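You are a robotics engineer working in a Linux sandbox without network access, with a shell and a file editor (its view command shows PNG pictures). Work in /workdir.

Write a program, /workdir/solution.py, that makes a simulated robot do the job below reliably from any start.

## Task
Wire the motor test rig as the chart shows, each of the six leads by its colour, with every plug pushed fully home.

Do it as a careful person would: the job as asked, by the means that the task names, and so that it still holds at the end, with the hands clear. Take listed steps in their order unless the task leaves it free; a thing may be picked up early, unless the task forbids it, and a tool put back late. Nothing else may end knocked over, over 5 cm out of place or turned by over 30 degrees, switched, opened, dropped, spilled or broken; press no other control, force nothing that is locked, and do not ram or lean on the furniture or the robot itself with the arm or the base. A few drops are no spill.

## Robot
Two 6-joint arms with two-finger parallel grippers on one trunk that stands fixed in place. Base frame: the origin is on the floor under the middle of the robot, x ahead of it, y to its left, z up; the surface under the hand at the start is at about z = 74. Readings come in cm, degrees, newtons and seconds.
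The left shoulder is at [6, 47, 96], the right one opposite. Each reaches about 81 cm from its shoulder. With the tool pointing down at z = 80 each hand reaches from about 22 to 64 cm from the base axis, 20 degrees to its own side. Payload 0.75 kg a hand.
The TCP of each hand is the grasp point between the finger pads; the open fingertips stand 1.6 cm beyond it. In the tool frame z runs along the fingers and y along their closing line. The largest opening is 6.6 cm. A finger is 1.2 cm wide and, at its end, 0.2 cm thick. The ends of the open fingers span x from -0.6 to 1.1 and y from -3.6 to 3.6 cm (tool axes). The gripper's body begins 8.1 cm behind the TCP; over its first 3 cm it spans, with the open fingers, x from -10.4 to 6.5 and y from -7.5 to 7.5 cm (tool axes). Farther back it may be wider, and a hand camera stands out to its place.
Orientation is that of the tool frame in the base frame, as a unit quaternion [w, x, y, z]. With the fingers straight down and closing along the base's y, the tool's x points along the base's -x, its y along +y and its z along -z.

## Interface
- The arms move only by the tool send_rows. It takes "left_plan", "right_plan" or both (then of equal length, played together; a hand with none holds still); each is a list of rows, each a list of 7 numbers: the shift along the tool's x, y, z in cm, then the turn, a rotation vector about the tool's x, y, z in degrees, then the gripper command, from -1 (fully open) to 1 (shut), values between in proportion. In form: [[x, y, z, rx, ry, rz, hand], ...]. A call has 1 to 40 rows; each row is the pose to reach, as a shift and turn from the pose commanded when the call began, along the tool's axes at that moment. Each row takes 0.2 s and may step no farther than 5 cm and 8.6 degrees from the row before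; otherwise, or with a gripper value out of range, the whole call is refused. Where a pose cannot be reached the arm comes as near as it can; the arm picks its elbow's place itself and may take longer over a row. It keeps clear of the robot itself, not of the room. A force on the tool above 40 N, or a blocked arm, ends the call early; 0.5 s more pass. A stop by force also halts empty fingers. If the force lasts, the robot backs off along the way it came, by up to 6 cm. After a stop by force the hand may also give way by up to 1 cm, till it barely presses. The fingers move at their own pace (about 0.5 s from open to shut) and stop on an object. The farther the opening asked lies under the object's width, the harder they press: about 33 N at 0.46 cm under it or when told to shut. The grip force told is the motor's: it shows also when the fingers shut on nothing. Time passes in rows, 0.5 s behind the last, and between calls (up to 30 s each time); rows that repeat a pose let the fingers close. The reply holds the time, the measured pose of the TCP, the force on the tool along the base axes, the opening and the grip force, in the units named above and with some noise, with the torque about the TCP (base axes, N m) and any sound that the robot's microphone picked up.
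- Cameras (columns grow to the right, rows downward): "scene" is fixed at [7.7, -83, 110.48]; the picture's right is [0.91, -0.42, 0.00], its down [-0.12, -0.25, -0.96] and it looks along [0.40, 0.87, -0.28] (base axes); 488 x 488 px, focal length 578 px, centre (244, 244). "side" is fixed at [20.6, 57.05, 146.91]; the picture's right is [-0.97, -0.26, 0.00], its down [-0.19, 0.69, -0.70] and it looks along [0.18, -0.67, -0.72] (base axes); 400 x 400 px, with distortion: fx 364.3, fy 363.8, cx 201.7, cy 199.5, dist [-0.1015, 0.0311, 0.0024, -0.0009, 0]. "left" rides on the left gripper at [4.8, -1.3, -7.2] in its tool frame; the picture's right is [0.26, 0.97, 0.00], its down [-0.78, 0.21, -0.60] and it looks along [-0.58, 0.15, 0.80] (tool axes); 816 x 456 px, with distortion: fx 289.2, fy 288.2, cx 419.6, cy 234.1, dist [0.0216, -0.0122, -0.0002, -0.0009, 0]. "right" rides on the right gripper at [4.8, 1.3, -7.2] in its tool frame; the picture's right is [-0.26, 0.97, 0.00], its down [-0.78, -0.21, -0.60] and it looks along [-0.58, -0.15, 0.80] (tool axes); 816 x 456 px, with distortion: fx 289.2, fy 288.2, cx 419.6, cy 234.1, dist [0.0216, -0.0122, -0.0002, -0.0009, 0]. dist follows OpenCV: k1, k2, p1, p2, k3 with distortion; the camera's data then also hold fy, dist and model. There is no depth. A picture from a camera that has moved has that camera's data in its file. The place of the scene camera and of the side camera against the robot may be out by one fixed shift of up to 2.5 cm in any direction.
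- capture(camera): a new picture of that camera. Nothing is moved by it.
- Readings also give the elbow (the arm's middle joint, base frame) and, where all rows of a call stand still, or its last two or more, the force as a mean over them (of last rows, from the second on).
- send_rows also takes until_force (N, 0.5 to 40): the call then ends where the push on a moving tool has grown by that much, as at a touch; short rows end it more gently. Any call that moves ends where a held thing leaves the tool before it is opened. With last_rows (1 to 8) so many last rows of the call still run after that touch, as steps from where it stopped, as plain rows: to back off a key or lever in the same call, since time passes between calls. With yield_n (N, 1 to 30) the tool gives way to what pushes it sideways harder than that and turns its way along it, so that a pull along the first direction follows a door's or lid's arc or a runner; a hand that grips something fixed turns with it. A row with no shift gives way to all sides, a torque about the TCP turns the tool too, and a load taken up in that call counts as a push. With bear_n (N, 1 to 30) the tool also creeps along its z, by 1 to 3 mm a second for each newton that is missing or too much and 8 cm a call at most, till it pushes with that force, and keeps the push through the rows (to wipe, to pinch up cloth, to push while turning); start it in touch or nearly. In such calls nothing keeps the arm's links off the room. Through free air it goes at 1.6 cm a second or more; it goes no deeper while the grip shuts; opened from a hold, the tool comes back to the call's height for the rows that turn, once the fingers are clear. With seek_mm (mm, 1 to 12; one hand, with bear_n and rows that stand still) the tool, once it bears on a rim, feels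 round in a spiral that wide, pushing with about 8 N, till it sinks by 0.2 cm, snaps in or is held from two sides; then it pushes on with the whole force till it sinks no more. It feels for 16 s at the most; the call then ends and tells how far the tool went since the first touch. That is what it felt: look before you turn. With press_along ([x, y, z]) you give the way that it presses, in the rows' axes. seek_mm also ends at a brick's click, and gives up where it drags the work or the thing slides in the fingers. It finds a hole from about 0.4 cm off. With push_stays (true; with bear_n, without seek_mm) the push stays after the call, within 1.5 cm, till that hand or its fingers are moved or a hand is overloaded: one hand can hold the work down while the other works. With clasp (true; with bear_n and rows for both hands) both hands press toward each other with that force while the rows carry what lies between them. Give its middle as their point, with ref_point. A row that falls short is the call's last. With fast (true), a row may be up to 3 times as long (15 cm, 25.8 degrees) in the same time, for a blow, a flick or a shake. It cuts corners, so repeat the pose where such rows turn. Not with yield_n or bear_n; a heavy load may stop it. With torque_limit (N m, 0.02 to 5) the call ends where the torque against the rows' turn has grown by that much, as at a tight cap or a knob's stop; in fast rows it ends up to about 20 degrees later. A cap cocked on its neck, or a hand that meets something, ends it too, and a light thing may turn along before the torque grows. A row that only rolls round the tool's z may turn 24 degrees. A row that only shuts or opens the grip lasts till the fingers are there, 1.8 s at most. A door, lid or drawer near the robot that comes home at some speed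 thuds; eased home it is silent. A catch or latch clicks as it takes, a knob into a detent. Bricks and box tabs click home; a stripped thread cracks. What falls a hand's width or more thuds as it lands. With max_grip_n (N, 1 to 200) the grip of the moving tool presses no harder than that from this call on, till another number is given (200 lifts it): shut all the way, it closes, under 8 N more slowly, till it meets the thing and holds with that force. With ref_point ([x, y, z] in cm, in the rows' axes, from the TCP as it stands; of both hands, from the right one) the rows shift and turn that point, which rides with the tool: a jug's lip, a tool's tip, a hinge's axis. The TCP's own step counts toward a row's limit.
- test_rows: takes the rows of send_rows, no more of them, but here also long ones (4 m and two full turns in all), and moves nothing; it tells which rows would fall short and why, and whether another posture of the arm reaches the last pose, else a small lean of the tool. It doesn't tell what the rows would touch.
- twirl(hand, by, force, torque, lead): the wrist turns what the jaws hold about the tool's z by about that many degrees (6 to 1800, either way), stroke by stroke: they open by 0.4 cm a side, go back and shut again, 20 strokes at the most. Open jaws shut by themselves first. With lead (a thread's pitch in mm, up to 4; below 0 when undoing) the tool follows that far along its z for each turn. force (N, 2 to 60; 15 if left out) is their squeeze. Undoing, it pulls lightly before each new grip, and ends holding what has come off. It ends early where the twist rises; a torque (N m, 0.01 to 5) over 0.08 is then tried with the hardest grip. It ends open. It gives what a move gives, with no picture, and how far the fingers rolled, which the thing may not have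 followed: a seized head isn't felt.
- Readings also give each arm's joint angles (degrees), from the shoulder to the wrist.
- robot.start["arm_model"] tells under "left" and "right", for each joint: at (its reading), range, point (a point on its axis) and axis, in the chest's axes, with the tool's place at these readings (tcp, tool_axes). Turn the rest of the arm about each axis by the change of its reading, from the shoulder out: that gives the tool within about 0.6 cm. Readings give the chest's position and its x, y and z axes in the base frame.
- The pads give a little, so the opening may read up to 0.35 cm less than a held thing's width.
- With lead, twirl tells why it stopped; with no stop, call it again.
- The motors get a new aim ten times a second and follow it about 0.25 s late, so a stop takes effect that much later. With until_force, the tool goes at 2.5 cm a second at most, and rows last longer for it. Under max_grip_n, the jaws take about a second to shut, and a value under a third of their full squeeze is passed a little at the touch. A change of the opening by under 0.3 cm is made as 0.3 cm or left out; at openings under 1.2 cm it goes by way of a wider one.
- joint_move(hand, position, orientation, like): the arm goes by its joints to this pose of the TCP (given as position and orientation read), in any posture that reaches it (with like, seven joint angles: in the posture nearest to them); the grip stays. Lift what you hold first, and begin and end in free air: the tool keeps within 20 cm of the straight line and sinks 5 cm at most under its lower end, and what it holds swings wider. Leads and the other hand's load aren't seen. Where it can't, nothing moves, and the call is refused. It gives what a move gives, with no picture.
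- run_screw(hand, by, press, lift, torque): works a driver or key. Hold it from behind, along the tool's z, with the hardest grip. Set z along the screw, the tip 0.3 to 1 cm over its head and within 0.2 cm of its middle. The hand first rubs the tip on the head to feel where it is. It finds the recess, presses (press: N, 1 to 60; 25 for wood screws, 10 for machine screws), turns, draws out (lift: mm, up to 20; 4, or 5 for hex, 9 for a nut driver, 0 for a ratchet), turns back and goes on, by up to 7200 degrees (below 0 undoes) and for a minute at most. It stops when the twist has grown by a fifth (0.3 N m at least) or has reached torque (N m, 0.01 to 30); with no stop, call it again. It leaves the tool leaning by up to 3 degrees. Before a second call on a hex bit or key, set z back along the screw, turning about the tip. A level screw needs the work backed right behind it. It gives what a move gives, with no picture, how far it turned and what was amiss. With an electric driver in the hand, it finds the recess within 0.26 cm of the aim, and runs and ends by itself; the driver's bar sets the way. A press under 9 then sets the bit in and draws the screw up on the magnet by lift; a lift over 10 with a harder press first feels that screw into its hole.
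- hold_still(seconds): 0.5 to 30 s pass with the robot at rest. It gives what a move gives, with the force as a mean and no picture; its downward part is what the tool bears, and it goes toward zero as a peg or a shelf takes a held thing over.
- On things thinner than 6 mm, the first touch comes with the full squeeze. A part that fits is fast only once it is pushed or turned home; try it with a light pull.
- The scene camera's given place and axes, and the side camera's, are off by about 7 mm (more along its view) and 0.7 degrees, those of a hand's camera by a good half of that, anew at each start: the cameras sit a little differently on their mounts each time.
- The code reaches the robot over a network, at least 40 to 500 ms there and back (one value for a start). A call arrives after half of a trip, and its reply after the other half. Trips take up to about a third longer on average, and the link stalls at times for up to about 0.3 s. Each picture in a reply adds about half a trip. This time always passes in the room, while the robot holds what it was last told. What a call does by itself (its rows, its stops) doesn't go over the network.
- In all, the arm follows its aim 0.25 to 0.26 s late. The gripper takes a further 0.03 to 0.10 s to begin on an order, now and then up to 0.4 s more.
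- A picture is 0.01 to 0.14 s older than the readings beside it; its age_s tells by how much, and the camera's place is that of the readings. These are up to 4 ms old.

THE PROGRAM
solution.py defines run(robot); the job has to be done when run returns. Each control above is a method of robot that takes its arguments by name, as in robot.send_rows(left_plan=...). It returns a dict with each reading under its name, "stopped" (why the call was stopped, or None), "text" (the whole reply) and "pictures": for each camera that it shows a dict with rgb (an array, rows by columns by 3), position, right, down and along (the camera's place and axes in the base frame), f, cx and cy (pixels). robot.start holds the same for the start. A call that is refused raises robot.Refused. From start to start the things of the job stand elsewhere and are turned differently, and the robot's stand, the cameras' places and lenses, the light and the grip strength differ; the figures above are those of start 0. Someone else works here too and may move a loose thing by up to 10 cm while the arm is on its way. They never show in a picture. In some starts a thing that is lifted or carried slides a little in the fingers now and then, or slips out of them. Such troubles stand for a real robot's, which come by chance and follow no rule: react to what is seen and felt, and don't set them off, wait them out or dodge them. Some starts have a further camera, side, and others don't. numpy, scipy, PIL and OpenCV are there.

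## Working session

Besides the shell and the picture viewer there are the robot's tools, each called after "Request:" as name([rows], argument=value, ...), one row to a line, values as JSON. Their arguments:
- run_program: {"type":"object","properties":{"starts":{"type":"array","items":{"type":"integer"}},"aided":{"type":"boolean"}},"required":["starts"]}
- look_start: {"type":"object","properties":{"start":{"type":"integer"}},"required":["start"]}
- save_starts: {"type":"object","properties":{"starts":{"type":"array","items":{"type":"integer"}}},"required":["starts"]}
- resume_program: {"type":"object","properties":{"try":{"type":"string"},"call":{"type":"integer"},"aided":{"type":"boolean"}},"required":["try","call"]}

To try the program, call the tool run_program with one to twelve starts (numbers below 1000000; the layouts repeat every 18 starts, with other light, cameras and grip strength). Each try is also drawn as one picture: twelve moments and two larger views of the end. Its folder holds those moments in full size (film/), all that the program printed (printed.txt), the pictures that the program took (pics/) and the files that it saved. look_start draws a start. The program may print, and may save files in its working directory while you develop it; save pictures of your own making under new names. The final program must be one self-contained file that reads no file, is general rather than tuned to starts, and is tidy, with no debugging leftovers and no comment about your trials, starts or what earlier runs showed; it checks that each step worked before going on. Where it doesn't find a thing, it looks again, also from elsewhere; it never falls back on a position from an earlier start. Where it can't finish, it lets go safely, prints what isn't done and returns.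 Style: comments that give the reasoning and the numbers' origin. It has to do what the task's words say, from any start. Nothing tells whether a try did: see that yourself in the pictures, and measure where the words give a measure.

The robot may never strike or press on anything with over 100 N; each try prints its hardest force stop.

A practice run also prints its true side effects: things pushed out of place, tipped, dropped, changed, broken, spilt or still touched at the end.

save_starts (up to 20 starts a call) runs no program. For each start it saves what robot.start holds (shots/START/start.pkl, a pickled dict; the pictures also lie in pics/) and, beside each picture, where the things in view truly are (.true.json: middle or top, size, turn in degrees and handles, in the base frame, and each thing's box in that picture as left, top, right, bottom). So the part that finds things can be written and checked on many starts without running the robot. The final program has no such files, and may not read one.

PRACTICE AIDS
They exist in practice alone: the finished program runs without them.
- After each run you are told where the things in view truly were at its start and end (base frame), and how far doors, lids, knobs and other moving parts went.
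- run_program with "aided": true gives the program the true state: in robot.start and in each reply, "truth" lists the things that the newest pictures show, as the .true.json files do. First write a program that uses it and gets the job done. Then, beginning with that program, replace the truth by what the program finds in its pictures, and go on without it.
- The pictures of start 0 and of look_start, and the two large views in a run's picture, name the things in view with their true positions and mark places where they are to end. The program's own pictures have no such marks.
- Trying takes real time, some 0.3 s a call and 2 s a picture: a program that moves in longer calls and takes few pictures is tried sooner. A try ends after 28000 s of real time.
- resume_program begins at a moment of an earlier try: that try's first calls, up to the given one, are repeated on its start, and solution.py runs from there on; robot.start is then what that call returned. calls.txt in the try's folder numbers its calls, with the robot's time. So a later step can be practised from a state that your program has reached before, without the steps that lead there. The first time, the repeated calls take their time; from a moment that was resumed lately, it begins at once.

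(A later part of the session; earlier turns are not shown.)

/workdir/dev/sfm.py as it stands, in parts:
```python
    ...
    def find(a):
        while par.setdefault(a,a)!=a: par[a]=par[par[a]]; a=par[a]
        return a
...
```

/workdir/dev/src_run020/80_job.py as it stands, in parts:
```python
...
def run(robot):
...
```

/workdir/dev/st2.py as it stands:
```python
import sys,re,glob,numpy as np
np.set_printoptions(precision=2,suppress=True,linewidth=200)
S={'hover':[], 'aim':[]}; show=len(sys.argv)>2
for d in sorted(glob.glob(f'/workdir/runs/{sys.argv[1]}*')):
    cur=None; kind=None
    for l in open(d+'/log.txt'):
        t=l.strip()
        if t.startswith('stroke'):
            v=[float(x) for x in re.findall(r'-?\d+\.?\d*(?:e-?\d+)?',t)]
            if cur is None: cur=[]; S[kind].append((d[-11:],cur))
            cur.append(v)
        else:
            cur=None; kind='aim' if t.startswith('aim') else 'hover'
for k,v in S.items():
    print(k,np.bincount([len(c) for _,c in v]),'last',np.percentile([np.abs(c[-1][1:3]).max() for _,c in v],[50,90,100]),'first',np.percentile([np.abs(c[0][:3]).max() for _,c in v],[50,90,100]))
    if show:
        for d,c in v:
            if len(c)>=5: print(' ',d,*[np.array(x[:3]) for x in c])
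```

```bash
cd /workdir/dev; cp -r src src_run020; cat > odd.py <<'E'
"""odd.py run-prefix : only the log lines in which something unusual happened, and the inspection"""
import sys,glob,subprocess,re
for d in sorted(glob.glob(f'/workdir/runs/{sys.argv[1]}*')):
    r=d.split('/')[-1]; out=subprocess.run(['python','lg.py',r],capture_output=True,text=True).stdout.split('\n'); print('==',r,'stagings',sum('STAGE' in l for l in out))
    for l in out:
        l=re.sub(r'stopped in row \d+ \(\w+ hand\): |\(the readings.*?measured one|; the commanded pose is now the measured one','',l)
        if 'OPEN' in l or ' blas:' in l:
            m=re.findall(r'(\w{4}):([\d.]+)/(-?[\d.]+)',l); print('  insp',len(m),'min share',min(float(x[1]) for x in m),'out',min(float(x[2]) for x in m),[x[1:] for x in m if x[0][:3]=='bla'],'reseat' in l and 'RESEAT' or '',l[l.find('OPEN'):][:90] if 'OPEN' in l else '')
        elif re.search(r'FAILED|STOP|MISS| M |TUG|topple|NO WAY|lost|awkward| W |tilted|STUCK|Trace|RESTATE|26:|r0\.[2-9]|\) *$|\d *$',re.sub(r'0:-?[\d.]+$|g[\d.]+$','!',l)) and not l.startswith(' survey'): print(' ',l[:420])
E
python odd.py 020; python st2.py 020; grep -h "^@" /workdir/runs/020_start54/log.txt | tail -1
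```

```text
== 020_start54 stagings 3
  @47 blue1(46,1 34°)(43,5 27°) | Z motor L30 | h0.87..... g1.6 STOP 59 the held thing left the tool lost 0.0 FAILED insert
  @251 yellow1(50,-6 -63°) | TUG L10 b11.6 o1.6 r0.01 covered |.... g0.23
  insp 12 min share 0.0 out -0.05 [('0.68', '0.01'), ('0.78', '-0.02')]  
  @470 green4(41,-5 -72°) | driver L30 covered | h0.8^24 tilted 16... g1.6 i0.7 a0.7 s0.83 A..... 8:0.74 14:0.96* 0:0.9
  insp 12 min share 0.66 out -0.06 [('0.66', '0.02'), ('0.79', '-0.01')]  OPEN [] t 858.8 call 533 real 1212 cpu 56 
== 020_start55 stagings 1
  @280 white1(43,-20 27°) | driver R20 b1.0 o2.3 r0.01 | h0.82. g1.59 STOP 289 the held thing left the tool lost 0.0 FAILED insert
  insp 12 min share 0.54 out -0.04 [('0.54', '0.04'), ('0.56', '0.07')]  OPEN [] t 615.5 call 385 real 758 cpu 33 
== 020_start58 stagings 1
  @253 white1(36,-22 25°)(38,-27 26°) | driver R30 skew-12 o3.0 | h0.81.. g1.6 i0.46 a0.47 s0.83 A.. 8:0.35 14:0.72 20:0.93* 0:0.72 MISS 276 [ 6.02  5.03 -2.73 -3.52  2.36 -5.58] [ 8.28  0.35  0.64  2.64  0.51 -0.12]
  @276 MISS 277 [ 4.12  3.27 -1.67 -2.04  1.98 -3.25] [ 5.47  0.29  0.19  2.35  0.7  -0.02] RESTATE [ 0.91 -0.57  1.24  1.23  1.08 -0.35]  axes: [[1.0, 0.0, 0.0], [0.0, 1.0, 0.0], [0.0, 0.0, 1.0]] white1(39,-27 -60°) | jog unit R30 | h0.83.... g1.58 i0.49 a0.53 s0.79 A.... 8:0.44 14:0.91* 0:0.89
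hover [ 0 31 73 36 16 15] last [0.06 0.09 0.29] first [0.17 0.35 0.51]
aim [ 0 12 51 34 20 30] last [0.04 0.06 0.15] first [0.16 0.25 0.35]
@ 506 1180 54Traceback (most recent call last):
  File "/workdir/dev/odd.py", line 8, in <module>
    m=re.findall(r'(\w{4}):([\d.]+)/(-?[\d.]+)',l); print('  insp',len(m),'min share',min(float(x[1]) for x in m),'out',min(float(x[2]) for x in m),[x[1:] for x in m if x[0][:3]=='bla'],'reseat' in l and 'RESEAT' or '',l[l.find('OPEN'):][:90] if 'OPEN' in l else '')
                                                                                                                        ~~~^^^^^^^^^^^^^^^^^^^^^^^^
  File "/workdir/dev/odd.py", line 8, in <genexpr>
    m=re.findall(r'(\w{4}):([\d.]+)/(-?[\d.]+)',l); print('  insp',len(m),'min share',min(float(x[1]) for x in m),'out',min(float(x[2]) for x in m),[x[1:] for x in m if x[0][:3]=='bla'],'reseat' in l and 'RESEAT' or '',l[l.find('OPEN'):][:90] if 'OPEN' in l else '')
                                                                                                                            ~~~~~^^^^^^
ValueError: could not convert string to float: '-0.35..'
```

```bash
cd /workdir/dev; ls; wc -l src/*; cat odd.py; cat mk.py; cat devtail.py
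```

```text
__pycache__
an1.py
an2.py
an3.py
base.py
cache
cal0.pkl
cal1.py
cal2.py
cal9.pkl
cl.py
data.py
devtail.py
ex1.py
ex2.py
fe1.py
fe2.py
fe3.py
fing0.py
fing1.py
fing2.py
fing3.py
fitarm.py
fric1.py
hack_half.py
hack_restate.py
jg1.py
jg2.py
kin0.py
kp0.py
lg.py
lib.py
mk.py
mont.py
nw1.py
ob0.py
ob1.py
odd.py
off.py
om0.py
pairs0.pkl
pairs9.pkl
pf0.py
pf1.py
pl1.py
pl2.py
pl3.py
pl4.py
plug0.py
plug1.py
plug2.py
pv.py
rec.py
rg0.py
rig0.py
rig1.py
rig2.py
sfm.py
shapefit.py
src
src_old1
src_old2
src_old3
src_old4
src_run020
st1.py
st2.py
sv0.py
t1.py
tl1.py
   23 src/00_head.py
   49 src/10_geometry.py
   61 src/20_arm.py
  199 src/30_vision.py
  106 src/40_hand.py
   66 src/45_models.py
  198 src/50_motion.py
   28 src/55_survey.py
  197 src/60_find.py
  284 src/70_plan.py
  408 src/80_job.py
 1619 total
"""odd.py run-prefix : only the log lines in which something unusual happened, and the inspection"""
import sys,glob,subprocess,re
for d in sorted(glob.glob(f'/workdir/runs/{sys.argv[1]}*')):
    r=d.split('/')[-1]; out=subprocess.run(['python','lg.py',r],capture_output=True,text=True).stdout.split('\n'); print('==',r,'stagings',sum('STAGE' in l for l in out))
    for l in out:
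        l=re.sub(r'stopped in row \d+ \(\w+ hand\): |\(the readings.*?measured one|; the commanded pose is now the measured one','',l)
        if 'OPEN' in l or ' blas:' in l:
            m=re.findall(r'(\w{4}):([\d.]+)/(-?[\d.]+)',l); print('  insp',len(m),'min share',min(float(x[1]) for x in m),'out',min(float(x[2]) for x in m),[x[1:] for x in m if x[0][:3]=='bla'],'reseat' in l and 'RESEAT' or '',l[l.find('OPEN'):][:90] if 'OPEN' in l else '')
        elif re.search(r'FAILED|STOP|MISS| M |TUG|topple|NO WAY|lost|awkward| W |tilted|STUCK|Trace|RESTATE|26:|r0\.[2-9]|\) *$|\d *$',re.sub(r'0:-?[\d.]+$|g[\d.]+$','!',l)) and not l.startswith(' survey'): print(' ',l[:420])
"""builds a development solution.py: the parts + recorder + log + checkpoints.  mk.py [try:call[:hack file]]... for resumes"""
import glob,sys
from rec import load
src=''.join(open(f).read()+'\n\n' for f in sorted(glob.glob('/workdir/dev/src/*.py')))
C=[]
for a in sys.argv[1:]:
    run,call,*hack=a.split(':'); call=int(call); d,L=load(run); first=open(d+'/log.txt').readline().split(); base=int(first[1]) if first[0]=='@' else 0
    r=next(r for _,_,r in L[call-base::-1] if 'left_position' in r)
    C.append((r['left_position']+r['right_position'],d,call,open(hack[0]).read() if hack else ''))
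src+=f'CANDIDATES={C!r}\n'+open('/workdir/dev/devtail.py').read()
open('/workdir/solution.py','w').write(src)
import sys, time, traceback, pickle
sys.path.insert(0, '/workdir/dev')
from rec import Recorder, load
np.set_printoptions(precision=2, suppress=True, linewidth=200, legacy='1.25')
_log = open('log.txt', 'w'); _run = run; _states = {}; _t0 = time.time()
def note(*words): print(*words, file=_log, flush=True)
_ARM = ('offsets', 'mount', 'seen_mount', 'given_mount', 'command', 'grip', 'sag')
def checkpoint(job):
    b = job.bench
    _states[job.link.robot.n] = pickle.dumps(dict(arms=[{k: getattr(a, k) for k in _ARM} for a in job.arms], units=b.units, loose={l.name: p for l, p in b.loose.items()},
        plugged=[SOCKETS.index(s) for s in b.plugged], working=job.working and job.working.hand, dips={l.name: d for l, d in b.dips.items()}))
    pickle.dump(_states, open('states.pkl', 'wb')); note('@', job.link.robot.n, round(time.time() - _t0), round(time.process_time()))
def restore(job):
    if not RESUME: return False
    s = pickle.loads(pickle.load(open(RESUME[0] + '/states.pkl', 'rb'))[RESUME[1]])
    for a, d in zip(job.arms, s['arms']): a.__dict__.update(d)
    b = job.bench = Bench(job.arms, s['units']); b.loose = {l: s['loose'][l.name] for l in LEADS}; b.plugged = {SOCKETS[k] for k in s['plugged']}
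    b.dips.update({l: s.get('dips', {}).get(l.name, 0) for l in LEADS})
    job.working = {a.hand: a for a in job.arms}.get(s['working']); return True
RESUME = None
def run(robot):
    global RESUME
    if CANDIDATES:
        here = np.r_[robot.start['left_position'], robot.start['right_position']]
        _, *RESUME = min(CANDIDATES, key=lambda c: norm(here - c[0])); exec(RESUME[2], globals())
    r = Recorder(robot)
    if RESUME:
        first = load(RESUME[0].split('/')[-1])[1][0][2]; r.start = dict(robot.start); r.n = RESUME[1]; note('@', r.n, 0, 0)
        for k in ('arm_model', 'chest position'): r.start.setdefault(k, first[k])
        r.start['pictures'] = first['pictures']
        r.f.seek(0); r.f.truncate(); r.put('start', {}, r.start)
    try: _run(r)
    except Exception:
        note(traceback.format_exc()); raise
    note('real', round(time.time() - _t0), 'cpu', round(time.process_time()))
```

```bash
cd /workdir/dev; cat src/00_head* src/10_geometry* src/20_arm*
```

```text
"""Wires the motor test rig."""
import contextlib
import copy
import functools
import itertools
from collections import Counter
from typing import NamedTuple

import cv2
import numpy as np
from numpy.linalg import inv, norm
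from scipy.ndimage import gaussian_filter1d, map_coordinates
from scipy.spatial import ConvexHull
from scipy.spatial.transform import Rotation

TABLE = 74.0

# How an outline shows in a picture: weights of the step in red, green and blue towards the inside,
# of a step of any colour, and of a thin light line.
EDGE = (0, 0, 0, 1, 0)
LINE = (0, 0, 0, 0, 1)
LIGHT = (1 / 3, 1 / 3, 1 / 3, 0, 0)
DARK = (-1 / 3, -1 / 3, -1 / 3, 0, 0)
# ------------------------------------------------------------------ geometry
# Poses are 4 x 4 matrices, lengths are in cm, and angles in degrees unless marked otherwise.

def rot(vector):
    """Rotation matrix of a rotation vector in degrees."""
    return cv2.Rodrigues(np.radians(np.asarray(vector, float)))[0]


def rotvec(matrix):
    return Rotation.from_matrix(matrix).as_rotvec(degrees=True)


def pose(position=(0, 0, 0), rotation=None):
    out = np.eye(4)
    out[:3, 3] = position
    if rotation is not None:
        out[:3, :3] = rotation
    return out


def flat_pose(position, heading):
    return pose(position, rot([0, 0, heading]))


def apply(frame, points):
    return np.asarray(points, float) @ frame[:3, :3].T + frame[:3, 3]


def nudged(frame, twist):
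    """The frame after a shift and a turn, both given in its own axes."""
    return frame @ pose(twist[:3], rot(twist[3:]))


def between(start, end):
    """The shift and turn that lead from one frame to the other, in the axes of the first."""
    step = inv(start) @ end
    return np.r_[step[:3, 3], rotvec(step[:3, :3])]


def heading_of(frame):
    return np.degrees(np.arctan2(frame[1, 0], frame[0, 0]))


def wrapped(angle):
    return (angle + 180) % 360 - 180


def unit(vectors):
    return vectors / (norm(vectors, axis=-1, keepdims=True) + 1e-12)
# ------------------------------------------------------------------ one arm's kinematics

class Kinematics:
    """One arm's chain, taken from the arm model, and what is known of the errors in its readings.

    The true joint angles are the read ones plus constant offsets, and the camera sits on the true
    tool at the pose mount. Both start from the given values and are calibrated from pictures.
    """

    def __init__(self, hand, start):
        self.hand, self.side = hand, 1 if hand == "left" else -1
        model = start["arm_model"][hand]
        used = [k for k, (low, high) in enumerate(model["range"]) if high > low]
        self.limits = np.array(model["range"], float)[used]
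        points = np.array(model["point"], float)[used]
        self.shoulder = points[1] + np.round(start["chest position"], 1)
        self.upper, self.fore = norm(points[2] - points[1]), norm(points[4] - points[2])
        self.wrist = norm(np.array(model["tcp"]) - points[4])
        bend = np.degrees(np.arccos(unit(points[2] - points[1]) @ unit(points[4] - points[2])))
        self.crook = model["at"][used[2]] - bend  # the elbow's reading when the arm is straight
        self.offsets = np.zeros(6)
        self.given_mount = inv(read_pose(start, hand)) @ camera_pose(start["pictures"][hand])
        self.mount = self.seen_mount = self.given_mount

    def forward(self, joints):
        waist, shoulder, elbow, roll, pitch, spin = joints
        upper = rot([0, 0, -self.side * waist]) @ rot([0, shoulder + self.crook, 0])
        fore = upper @ rot([0, elbow - self.crook, 0])
        tool = fore @ rot([0, 0, -self.side * roll]) @ rot([0, pitch, 0]) @ rot([0, 0, -self.side * spin])
        return pose(self.shoulder + self.upper * upper[:, 2] + self.fore * fore[:, 2] + self.wrist * tool[:, 2], tool)

    def inverse(self, tool):
        """The joint angles for a tool pose, with the elbow up and the wrist bent down."""
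        to_wrist = tool[:3, 3] - self.wrist * tool[:3, 2] - self.shoulder
        waist = np.degrees(np.arctan2(to_wrist[1], to_wrist[0]))
        cosine = (to_wrist @ to_wrist - self.upper ** 2 - self.fore ** 2) / (2 * self.upper * self.fore)
        bend = np.arccos(np.clip(cosine, -1, 1))
        lean = np.arctan2(norm(to_wrist[:2]), to_wrist[2]) - np.arctan2(self.fore * np.sin(bend),
                                                                      self.upper + self.fore * np.cos(bend))
        rest = (rot([0, 0, waist]) @ rot([0, np.degrees(lean + bend), 0])).T @ tool[:3, :3]
        roll, spin = np.degrees([np.arctan2(rest[1, 2], rest[0, 2]), np.arctan2(rest[2, 1], -rest[2, 0])])
        return np.array([-self.side * waist, np.degrees(lean) - self.crook, np.degrees(bend) + self.crook,
                         -self.side * roll, np.degrees(np.arccos(np.clip(rest[2, 2], -1, 1))), -self.side * spin])

    def slack(self, tool):
        """How far the wrist stays short of the straight arm's length at this pose."""
        return self.upper + self.fore - norm(tool[:3, 3] - self.wrist * tool[:3, 2] - self.shoulder)

    def view(self, picture, gap):
        # The camera's reading has finer steps than the tool's, so the joint angles are taken from it.
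        return View(picture, self, self.inverse(camera_pose(picture) @ inv(self.given_mount)), gap)


def read_pose(reply, hand):
    w, x, y, z = reply[hand + "_orientation"]
    return pose(reply[hand + "_position"], Rotation.from_quat([x, y, z, w]).as_matrix())


def camera_pose(picture):
    axes = np.array([picture["right"], picture["down"], picture["along"]], float).T
    return pose(picture["position"], Rotation.from_matrix(axes).as_matrix())
```

```bash
cd /workdir/dev; cat src/30_vision* src/40_hand* src/45_models*
```

```text
# ------------------------------------------------------------------ fitting solid models to pictures

class Solid:
    """A convex part: the hull of some points, grown by a radius.

    look says how its outline shows: EDGE as any change of colour, LINE as a thin light line, a colour
    direction as a step up along it towards the inside, and None if the part merely hides others.
    """

    def __init__(self, points, radius=0.0, look=EDGE, weight=1.0):
        self.points, self.radius, self.look, self.weight = np.array(points, float), radius, look, weight
        self.planes = None
        if np.linalg.matrix_rank(self.points - self.points[0], tol=1e-6) == 3:
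            self.planes = np.unique(ConvexHull(self.points).equations.round(6), axis=0) - [0, 0, 0, radius]

    def outline(self, eye, step):
        """Points of the silhouette as seen from eye, with their outward normals."""
        rays = self.points - eye
        ahead = unit(unit(rays).mean(0))
        side = unit(np.cross(ahead, [0.31, 0.53, 0.79]))
        flat = rays @ np.c_[side, np.cross(ahead, side)] / np.maximum(rays @ ahead, 1e-3)[:, None]
        order = cv2.convexHull((flat * 1e3).astype(np.float32), returnPoints=False)[:, 0]
        a, b = self.points[order], self.points[np.roll(order, -1)]
        normals = unit(np.cross(b - eye, a - eye))
        length = np.degrees(norm(np.cross(unit(a - eye), unit(b - eye)), axis=1))
        count = np.ceil(length / step - 0.25).astype(int).clip(0)
        which = np.repeat(np.arange(len(a)), count)
        share = (np.arange(len(which)) - np.repeat(np.cumsum(count) - count, count) + 0.5) / count[which]
        return a[which] + share[:, None] * (b - a)[which] + self.radius * normals[which], normals[which]

    def holds(self, points, margin=0.0):
        return (points @ self.planes[:, :3].T + self.planes[:, 3] < margin).all(1)

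    def hides(self, eye, points, margin=0.0):
        """Which of the points lie behind or inside this part, grown by the margin."""
        if self.planes is None:
            return np.zeros(len(points), bool)
        outside = self.planes[:, :3] @ eye + self.planes[:, 3] - margin
        rate = (points - eye) @ self.planes[:, :3].T
        cross = -outside / np.where(np.abs(rate) < 1e-9, 1e-9, rate)
        enter = np.where(rate < 0, cross, 0).max(1)
        return (enter < np.where(rate >= 0, cross, np.inf).min(1)) & (enter < 1)


def box(x, y, z, radius=0.0, **how):
    """A box with rounded edges, from its extent along each axis."""
    spans = [{low + radius, high - radius} if high > low else {low} for low, high in (x, y, z)]
    return Solid(list(itertools.product(*spans)), radius, **how)


def rod(axis, spans, centre=(0, 0, 0), **how):
    """A cylinder, cone or disc along an axis, from (place along it, radius) pairs."""
    angle = np.linspace(0, 2 * np.pi, 16, endpoint=False)
    rings = [np.c_[np.full(16, at), radius * np.cos(angle), radius * np.sin(angle)] for at, radius in spans]
    return Solid(np.roll(np.vstack(rings), axis, axis=1) + centre, **how)


class View:
    """A hand camera's picture, freed of distortion, with the joint angles and opening that go with it."""

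    def __init__(self, picture, arm, joints, gap):
        self.arm, self.joints, self.gap = arm, joints, gap
        self.spots, self.matches = None, {}
        self.focal = np.array([picture["f"], picture.get("fy", picture["f"])], float)
        self.centre = np.array([picture["cx"], picture["cy"]], float)
        self.rgb = np.ascontiguousarray(picture["rgb"][..., :3])
        self.size = self.rgb.shape[1::-1]
        lens = np.array([[self.focal[0], 0, self.centre[0]], [0, self.focal[1], self.centre[1]], [0, 0, 1]])
        maps = cv2.initUndistortRectifyMap(lens, np.array(picture.get("dist", np.zeros(5)), float), None, lens,
                                           self.size, cv2.CV_32FC1)
        self.rgb = cv2.remap(self.rgb, *maps, cv2.INTER_CUBIC, borderMode=cv2.BORDER_REPLICATE)
        self.refresh()

    def refresh(self):
        """Works out the camera's pose under the arm's present calibration."""
        self.tool = self.arm.forward(self.joints + self.arm.offsets)
        self.camera = self.tool @ self.arm.mount

    def from_tool(self):
        """The same picture with the tool's frame taken for the room's, in which a held thing stands still."""
        twin = copy.copy(self)
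        twin.tool, twin.camera = np.eye(4), self.arm.mount
        return twin

    def pixels(self, local):
        return local[:, :2] / np.maximum(local[:, 2:], 1e-3) * self.focal + self.centre

    def project(self, points):
        return self.pixels(apply(inv(self.camera), points))

    def rays(self, pixels):
        return np.c_[(pixels - self.centre) / self.focal, np.ones(len(pixels))] @ self.camera[:3, :3].T

    def on_level(self, pixels, height):
        rays = self.rays(pixels)
        return self.camera[:3, 3] + rays * (height - self.camera[2, 3]) / np.minimum(rays[:, 2:], -1e-3)

    def colours(self, pixels):
        grid = (pixels if pixels.ndim == 3 else pixels[None]).astype(np.float32)
        out = cv2.remap(self.rgb, grid, None, cv2.INTER_LINEAR, borderMode=cv2.BORDER_REPLICATE)
        return out.reshape(*pixels.shape[:-1], 3).astype(np.float32)

    def inside(self, pixels, border=4):
        return ((pixels > border) & (pixels < np.array(self.size) - 1 - border)).all(-1)

    def shows(self, points, margin=0.15):
        """Which points of the room are in the picture and not behind the fingers."""
        seen = self.inside(self.project(points))
        local, eye = apply(inv(self.tool), points), self.arm.mount[:3, 3]
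        for side in (1, -1):
            mirror, shift = np.array([1, side, 1]), np.array([0, self.gap / 2, 0])
            for part in FINGER:
                seen &= ~part.hides(eye * mirror - shift, local * mirror - shift, margin)
        return seen


def edge_offsets(view, pixels, normals, looks, reach):
    """For each outline point, how many pixels outward the picture has its edge, and that edge's contrast."""
    steps = np.arange(-reach - 1.5, reach + 1.6, 0.5)
    line = pixels[:, None] + steps[:, None] * normals[:, None]
    along = normals[:, None, ::-1] * [1, -1]
    profile = sum(view.colours(line + k * along) for k in (-1, 0, 1)) / 3
    profile = gaussian_filter1d(profile, 1.0 + reach / 8, axis=1)
    slope = profile[:, :-4] - profile[:, 4:]
    grey = profile.mean(2)
    response = np.einsum("nsc,nc->ns", slope, looks[:, :3])
    response += looks[:, 3:4] * norm(slope, axis=2) / np.sqrt(3)
    response += looks[:, 4:5] * (2 * grey[:, 2:-2] - grey[:, :-4] - grey[:, 4:]) * 2
    before, here, after, steps = response[:, :-2], response[:, 1:-1], response[:, 2:], steps[3:-3]
    # Of the peaks, a near and fairly strong one beats a far and somewhat stronger one.
    merit = np.where((here >= before) & (here > after), np.sqrt(here.clip(0)), 0) * np.exp(-0.7 * (steps / reach) ** 2)
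    best = np.arange(len(pixels)), merit.argmax(1)
    bend = np.minimum(before[best] + after[best] - 2 * here[best], -1e-6)
    return steps[best[1]] + 0.25 * (before[best] - after[best]) / bend, np.where(merit[best] > 0, here[best], 0)


def visible_outline(view, solids, frame, step=0.6, fingers=True):
    """The outline points of a model that the view can see: points and normals in the model's frame, and their parts."""
    eye = apply(inv(frame), view.camera[:3, 3])
    shown = [k for k, solid in enumerate(solids) if solid.look is not None]
    pieces = [solids[k].outline(eye, step) for k in shown]
    points, normals = (np.vstack([piece[k] for piece in pieces]) for k in (0, 1))
    owner = np.repeat(shown, [len(piece[0]) for piece in pieces])
    # Tested a little outside the outline and in front of it, so that the surface a part sits on does not hide it.
    probe = points + 0.05 * normals + 0.12 * unit(eye - points)
    keep = view.shows(apply(frame, points), 0.05) if fingers else view.inside(view.project(apply(frame, points)))
    for k, solid in enumerate(solids):
        keep &= (owner == k) | ~solid.hides(eye, probe)
    return points[keep], normals[keep], owner[keep]


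def edge_rows(view, solids, frame, reach, **how):
    """Compares a model's outline with a picture.

    Gives for each outline point how its pixel moves with a nudge of the model, how far off the
    picture's edge is, how much it should count and which part it belongs to.
    """
    points, normals, owner = visible_outline(view, solids, frame, **how)
    if not len(points):
        return np.zeros((0, 6)), np.zeros(0), np.zeros(0), owner
    to_camera = inv(view.camera) @ frame
    local, across = apply(to_camera, points), normals @ to_camera[:2, :3].T
    looks = np.array([solid.look or (0,) * 5 for solid in solids], float)[owner]
    offset, contrast = edge_offsets(view, view.pixels(local), unit(across), looks, reach)
    scale = view.focal[0] / (local[:, 2] * norm(across, axis=1))
    motion = scale[:, None] * np.c_[normals, np.radians(np.cross(points, normals))]
    # Steps of under 4 grey levels are grain; from 15 on an edge counts in full.
    weight = ((contrast - 4) / 11).clip(0, 1) * np.array([solid.weight for solid in solids])[owner]
    return motion, offset, weight, owner


class Fit(NamedTuple):
    frame: np.ndarray
    share: float        # the share of the visible outline that lies on an edge of the picture
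    count: int          # the number of visible outline points
    spread: np.ndarray  # what is left of the uncertainty, as a standard deviation of each of the six nudges


def fit_model(views, solids, frame, sigma, reaches=(6, 4, 3, 2, 2), prior=None, **how):
    """Moves a model until its outline lies on the edges of the pictures.

    solids is a list of parts, or a function that gives one for a view. sigma says how far the pose may
    stray from the prior along and about each of its own axes.
    """
    prior = frame if prior is None else prior
    stiffness = np.diag(1 / np.square(sigma))
    for reach in reaches:
        rows = [edge_rows(view, solids(view) if callable(solids) else solids, frame, reach, **how) for view in views]
        motion, offset, weight = (np.concatenate([row[k] for row in rows]) for k in range(3))
        step, back, left = np.zeros(6), between(frame, prior), offset
        for _ in range(4):
            # Neighbouring points share their errors, so each is trusted to no better than a pixel.
            robust = weight / (1 + (left / (0.3 * reach)) ** 2) ** 2 / max(1, 0.3 * reach) ** 2
            normal = motion.T @ (robust[:, None] * motion) + stiffness
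            step = np.linalg.solve(normal, motion.T @ (robust * offset) + stiffness @ back)
            left = offset - motion @ step
        frame = nudged(frame, step)
    share = float(np.sum((weight > 0.15) * np.exp(-0.5 * left ** 2)) / max(len(left), 1))
    return Fit(frame, share, len(left), np.sqrt(np.diag(inv(normal))))
# ------------------------------------------------------------------ the hand and its calibration

# The finger on the +y side in the tool's frame, with the jaws shut (measured from the hand camera's pictures).
# These hulls cover it generously and tell what it hides: the wedge, the round knuckle and the root.
FINGER = [
    Solid([(-0.14, 0, 1.66), (0.87, 0, 1.68), (-0.14, 0.2, 1.66), (0.85, 0.2, 1.68), (-2.96, 0.78, -6),
           (2.0, 0.6, -4.2), (2.06, 2.9, -4.5), (-2.4, 3.2, -6)], look=None),
    rod(1, [(0.62, 1.15), (3.5, 1.15)], (1.75, 0, -4.95), look=None),
    box((-3.0, 2.0), (0.78, 3.9), (-8.0, -5.6), look=None),
]
# The three straight edges that always stand out against the background: front, tip and back.
FINGER_EDGES = np.array([[(-0.22, 0.016, 1.41), (-2.31, 0.597, -4.25)],
                         [(-0.09, -0.008, 1.65), (0.81, 0.003, 1.675)],
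                         [(0.854, 0.245, 1.57), (1.344, 1.32, -0.89)]])


def finger_edges(view):
    shift = [0, view.gap / 2, 0]
    return [Solid((edge + shift) * [1, side, 1]) for edge in FINGER_EDGES for side in (1, -1)]


def calibrate_mount(arm, views):
    """Finds where the camera sits on the tool from the fingers' edges; tells whether they were found."""
    for view in views:
        view.camera = arm.given_mount
    # The stated error of a hand camera is about 4 mm and 0.4 degrees, up to 40 pixels at the fingers.
    starts = [pose([x, y, 0]) for x in (-0.4, 0, 0.4) for y in (-0.5, 0, 0.5)]
    fits = [fit_model(views, finger_edges, start, [0.5, 0.5, 0.5, 0.6, 0.6, 0.6], (16, 10, 6, 3, 2),
                      prior=np.eye(4), fingers=False, step=1.0) for start in starts]
    best = max(fits, key=lambda fit: fit.share)
    arm.mount = arm.seen_mount = inv(best.frame) @ arm.given_mount
    for view in views:
        view.refresh()
    return best.share > 0.6


def keypoints(view):
    """Directions (in the camera's axes) and descriptors of the distinct spots outside the fingers."""
    if view.spots is None:
        grey = cv2.cvtColor(view.rgb, cv2.COLOR_RGB2GRAY)
        grey = (255 * (grey / 255) ** 0.7).astype(np.uint8)
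        found, described = cv2.SIFT_create(1500, contrastThreshold=0.025).detectAndCompute(grey, None)
        # SIFT doubles the picture first, which shifts its results by a quarter pixel.
        pixels = np.array([spot.pt for spot in found]).reshape(-1, 2) - 0.25
        described = np.zeros((0, 128), np.float32) if described is None else described
        free = view.shows(view.camera[:3, 3] + 30 * view.rays(pixels), 0.25)
        view.spots = ((pixels[free] - view.centre) / view.focal,
                      np.sqrt(described[free] / (described[free].sum(1, keepdims=True) + 1e-9)))
    return view.spots


def matched_spots(first, second):
    """The spots that two pictures share, checked for being consistent with some camera motion."""
    if second not in first.matches:
        (here, looks), (there, others) = keypoints(first), keypoints(second)
        first.matches[second] = np.zeros((0, 4))
        if min(len(here), len(there)) >= 15:
            likeness = looks @ others.T
            top = np.argsort(-likeness, axis=1)[:, :2]
            nearest, runner_up = (2 - 2 * np.take_along_axis(likeness, top, 1)).T
            mutual = likeness.argmax(0)[top[:, 0]] == np.arange(len(here))
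            pairs = np.c_[here, there[top[:, 0]]][mutual & (nearest < 0.75 ** 2 * runner_up)]
            if len(pairs) >= 15:
                _, good = cv2.findEssentialMat(pairs[:, :2], pairs[:, 2:], np.eye(3), cv2.RANSAC, 0.999,
                                               1 / first.focal[0])
                if good is not None and good.sum() >= 12:
                    first.matches[second] = pairs[good[:, 0] > 0]
    return first.matches[second]


def calibrate_joints(arms, views):
    """Finds the joint offsets under which the rays to matched spots meet; gives the median miss in pixels."""
    pairs = [(i, j, matched_spots(views[i], views[j])) for i, j in itertools.combinations(range(len(views)), 2)
             if 3 < norm(views[i].camera[:3, 3] - views[j].camera[:3, 3]) < 32]
    pairs = [(i, j, spots[::len(spots) // 60 + 1]) for i, j, spots in pairs if len(spots)]
    if len(pairs) < len(views):
        return np.inf
    first, second = (np.concatenate([np.full(len(pair[2]), pair[k]) for pair in pairs]) for k in (0, 1))
    spots = np.vstack([pair[2] for pair in pairs])
    here, there = np.c_[spots[:, :2], np.ones(len(spots))], np.c_[spots[:, 2:], np.ones(len(spots))]
    # The wrist's offsets reach several degrees; the mount is known from the fingers to about 0.4 mm and 0.2 degrees.
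    sigma = np.tile([1.5, 1.5, 1.5, 5, 5, 5, 0.02, 0.02, 0.03, 0.1, 0.1, 0.1], len(arms))

    def misses(values):
        for arm, own in zip(arms, (values * sigma).reshape(-1, 12)):
            arm.offsets, arm.mount = own[:6], pose(own[6:9], rot(own[9:])) @ arm.seen_mount
        for view in views:
            view.refresh()
        cameras = np.array([view.camera for view in views])
        axes_a, axes_b = cameras[first, :3, :3], cameras[second, :3, :3]
        ray_a, ray_b = np.einsum("nij,nj->ni", axes_a, here), np.einsum("nij,nj->ni", axes_b, there)
        base = cameras[second, :3, 3] - cameras[first, :3, 3]
        plane_a, plane_b = np.cross(base, ray_a), np.cross(base, ray_b)
        slopes = np.c_[np.einsum("ni,nij->nj", plane_a, axes_b[:, :, :2]),
                       np.einsum("ni,nij->nj", plane_b, axes_a[:, :, :2])]
        return views[0].focal[0] * (plane_a * ray_b).sum(1) / norm(slopes, axis=1)

    values = np.concatenate([np.r_[arm.offsets, np.zeros(6)] for arm in arms]) / sigma
    for tolerance in (30, 20, 10, 6, 4, 2, 1, 1, 0.6, 0.6, 0.6):
        miss = misses(values)
        slope = np.array([(misses(values + 1e-3 * step) - miss) / 1e-3 for step in np.eye(len(values))]).T
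        # Each spot enters many pairs, so a single match is trusted to only four times the tolerance.
        weight = 1 / (1 + (miss / tolerance) ** 2) ** 2 / (4 * tolerance) ** 2
        values = values - np.linalg.solve(slope.T @ (weight[:, None] * slope) + np.eye(len(values)),
                                          slope.T @ (weight * miss) + values)
    return float(np.median(np.abs(misses(values))))
# ------------------------------------------------------------------ the things of the job
# All sizes were measured by fitting these shapes to calibrated pictures.

BODY = 2.6      # length of a plug's body; a plug's frame lies in the body's front face, with x towards the tip
RELIEF = 1.0    # length of the strain relief behind the body
SOCKET_HEIGHT = 3.9


class Lead(NamedTuple):
    name: str
    look: tuple     # how its colour stands out
    contrast: float  # how far, as the logarithm of a ratio of colours; about two thirds of what is usual
    body: tuple     # half the width and half the height of a plug's body
    tip: tuple      # length and radius of a pin, or length, half width and half height of a tongue
    port: float     # its socket on the driver, to the left of the driver's middle
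    device: str     # the unit that it goes to

    def solids(self):
        (wide, high), (length, *section) = self.body, self.tip
        # The metal tips mirror their surroundings, so their edges count for less.
        if len(section) == 1:
            tip = rod(0, [(-0.1, section[0]), (length - 0.05, section[0])], weight=0.5)
        else:
            tip = box((-0.1, length), (-section[0], section[0]), (-section[1], section[1]), 0.02)
        return [box((0.02 - BODY, -0.01), (-wide, wide), (-high, high), 0.21, look=self.look), tip,
                rod(0, [(0.05 - BODY, 0.42), (-BODY - RELIEF, 0.27)], look=self.look),
                rod(0, [(0.05 - BODY - RELIEF, 0.2), (-BODY - RELIEF - 1, 0.2)], look=None)]


# The chart: each colour, its socket on the driver and the unit at its other end.
LEADS = [
    Lead("red", (0.6, -0.3, -0.3, 0, 0), 0.6, (0.84, 0.59), (0.8, 0.59, 0.25), 9.0, "X motor"),
    Lead("green", (-0.7, 1.0, -0.3, 0, 0), 0.25, (0.84, 0.59), (0.8, 0.59, 0.25), 5.4, "Y motor"),
    Lead("blue", (-0.6, -0.1, 0.7, 0, 0), 0.35, (0.84, 0.59), (0.8, 0.59, 0.25), 1.8, "Z motor"),
    Lead("yellow", (0.3, 0.3, -0.6, 0, 0), 0.7, (0.64, 0.64), (1.4, 0.17), -1.8, "probe"),
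    Lead("white", LIGHT, 0.3, (0.84, 0.59), (0.9, 0.6, 0.225), -5.4, "jog unit"),
    Lead("black", DARK, 0.55, (0.64, 0.64), (0.9, 0.26), -9.0, "supply"),
]


def casing(depth, half_width, height, radius):
    """A unit's box and the tab by which it is screwed down; the frame lies at the foot of its front, x inward."""
    return [box((0, depth), (-half_width, half_width), (0, height), radius), box((-1.6, 0.1), (-1.2, 1.2), (0, 0.17))]


def mouth(y, *size, x=0.0, look=LINE):
    """A socket's rim: round, with one size, or oblong, with two. It is what is aimed at, so it counts threefold."""
    if len(size) == 1:
        return rod(0, [(x, size[0])], (0, y, SOCKET_HEIGHT), look=look, weight=3)
    return box((x, x), (y - size[0], y + size[0]), (SOCKET_HEIGHT - size[1], SOCKET_HEIGHT + size[1]), look=look, weight=3)


MOTOR = casing(5.5, 2.73, 2.54, 0.15) + [
    box((-0.045, 1.35), (-1.2, 1.2), (2.54, 5.05), 0.08, look=LIGHT), mouth(0, 0.685, 0.322, x=-0.045, look=DARK),
    box((1.85, 5.34), (-2.05, 2.05), (2.54, 7.38), 0.2)]
UNITS = {
    "Y motor": MOTOR, "X motor": MOTOR, "Z motor": MOTOR,
    "driver": casing(8.9, 11.42, 7.3, 0.15) + [mouth(y, 0.7, 0.34) for y in (9.0, 5.4, 1.8)]
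    + [mouth(-1.8, 0.25), mouth(-5.4, 0.7, 0.32), mouth(-9.0, 0.354)],
    "probe": casing(5.0, 2.46, 6.85, 0.25) + [mouth(0, 0.26), rod(2, [(7.68, 1.69), (8.27, 1.69)], (2.55, 0, 0))],
    "jog unit": casing(8.0, 3.49, 6.93, 0.24) + [mouth(0, 0.7, 0.32), rod(2, [(6.93, 2.72), (7.66, 2.72)], (4.05, 0, 0)),
                                                 rod(2, [(7.66, 2.11), (8.68, 2.11)], (4.05, 0, 0))],
    "supply": casing(9.8, 3.92, 6.87, 0.2) + [mouth(0, 0.35)],
}
# Where each unit stands along the row, to the left of the driver's middle.
ROW = {"Y motor": 33.5, "X motor": 25.5, "Z motor": 17.5, "driver": 0, "probe": -17, "jog unit": -25.5, "supply": -35.5}
```

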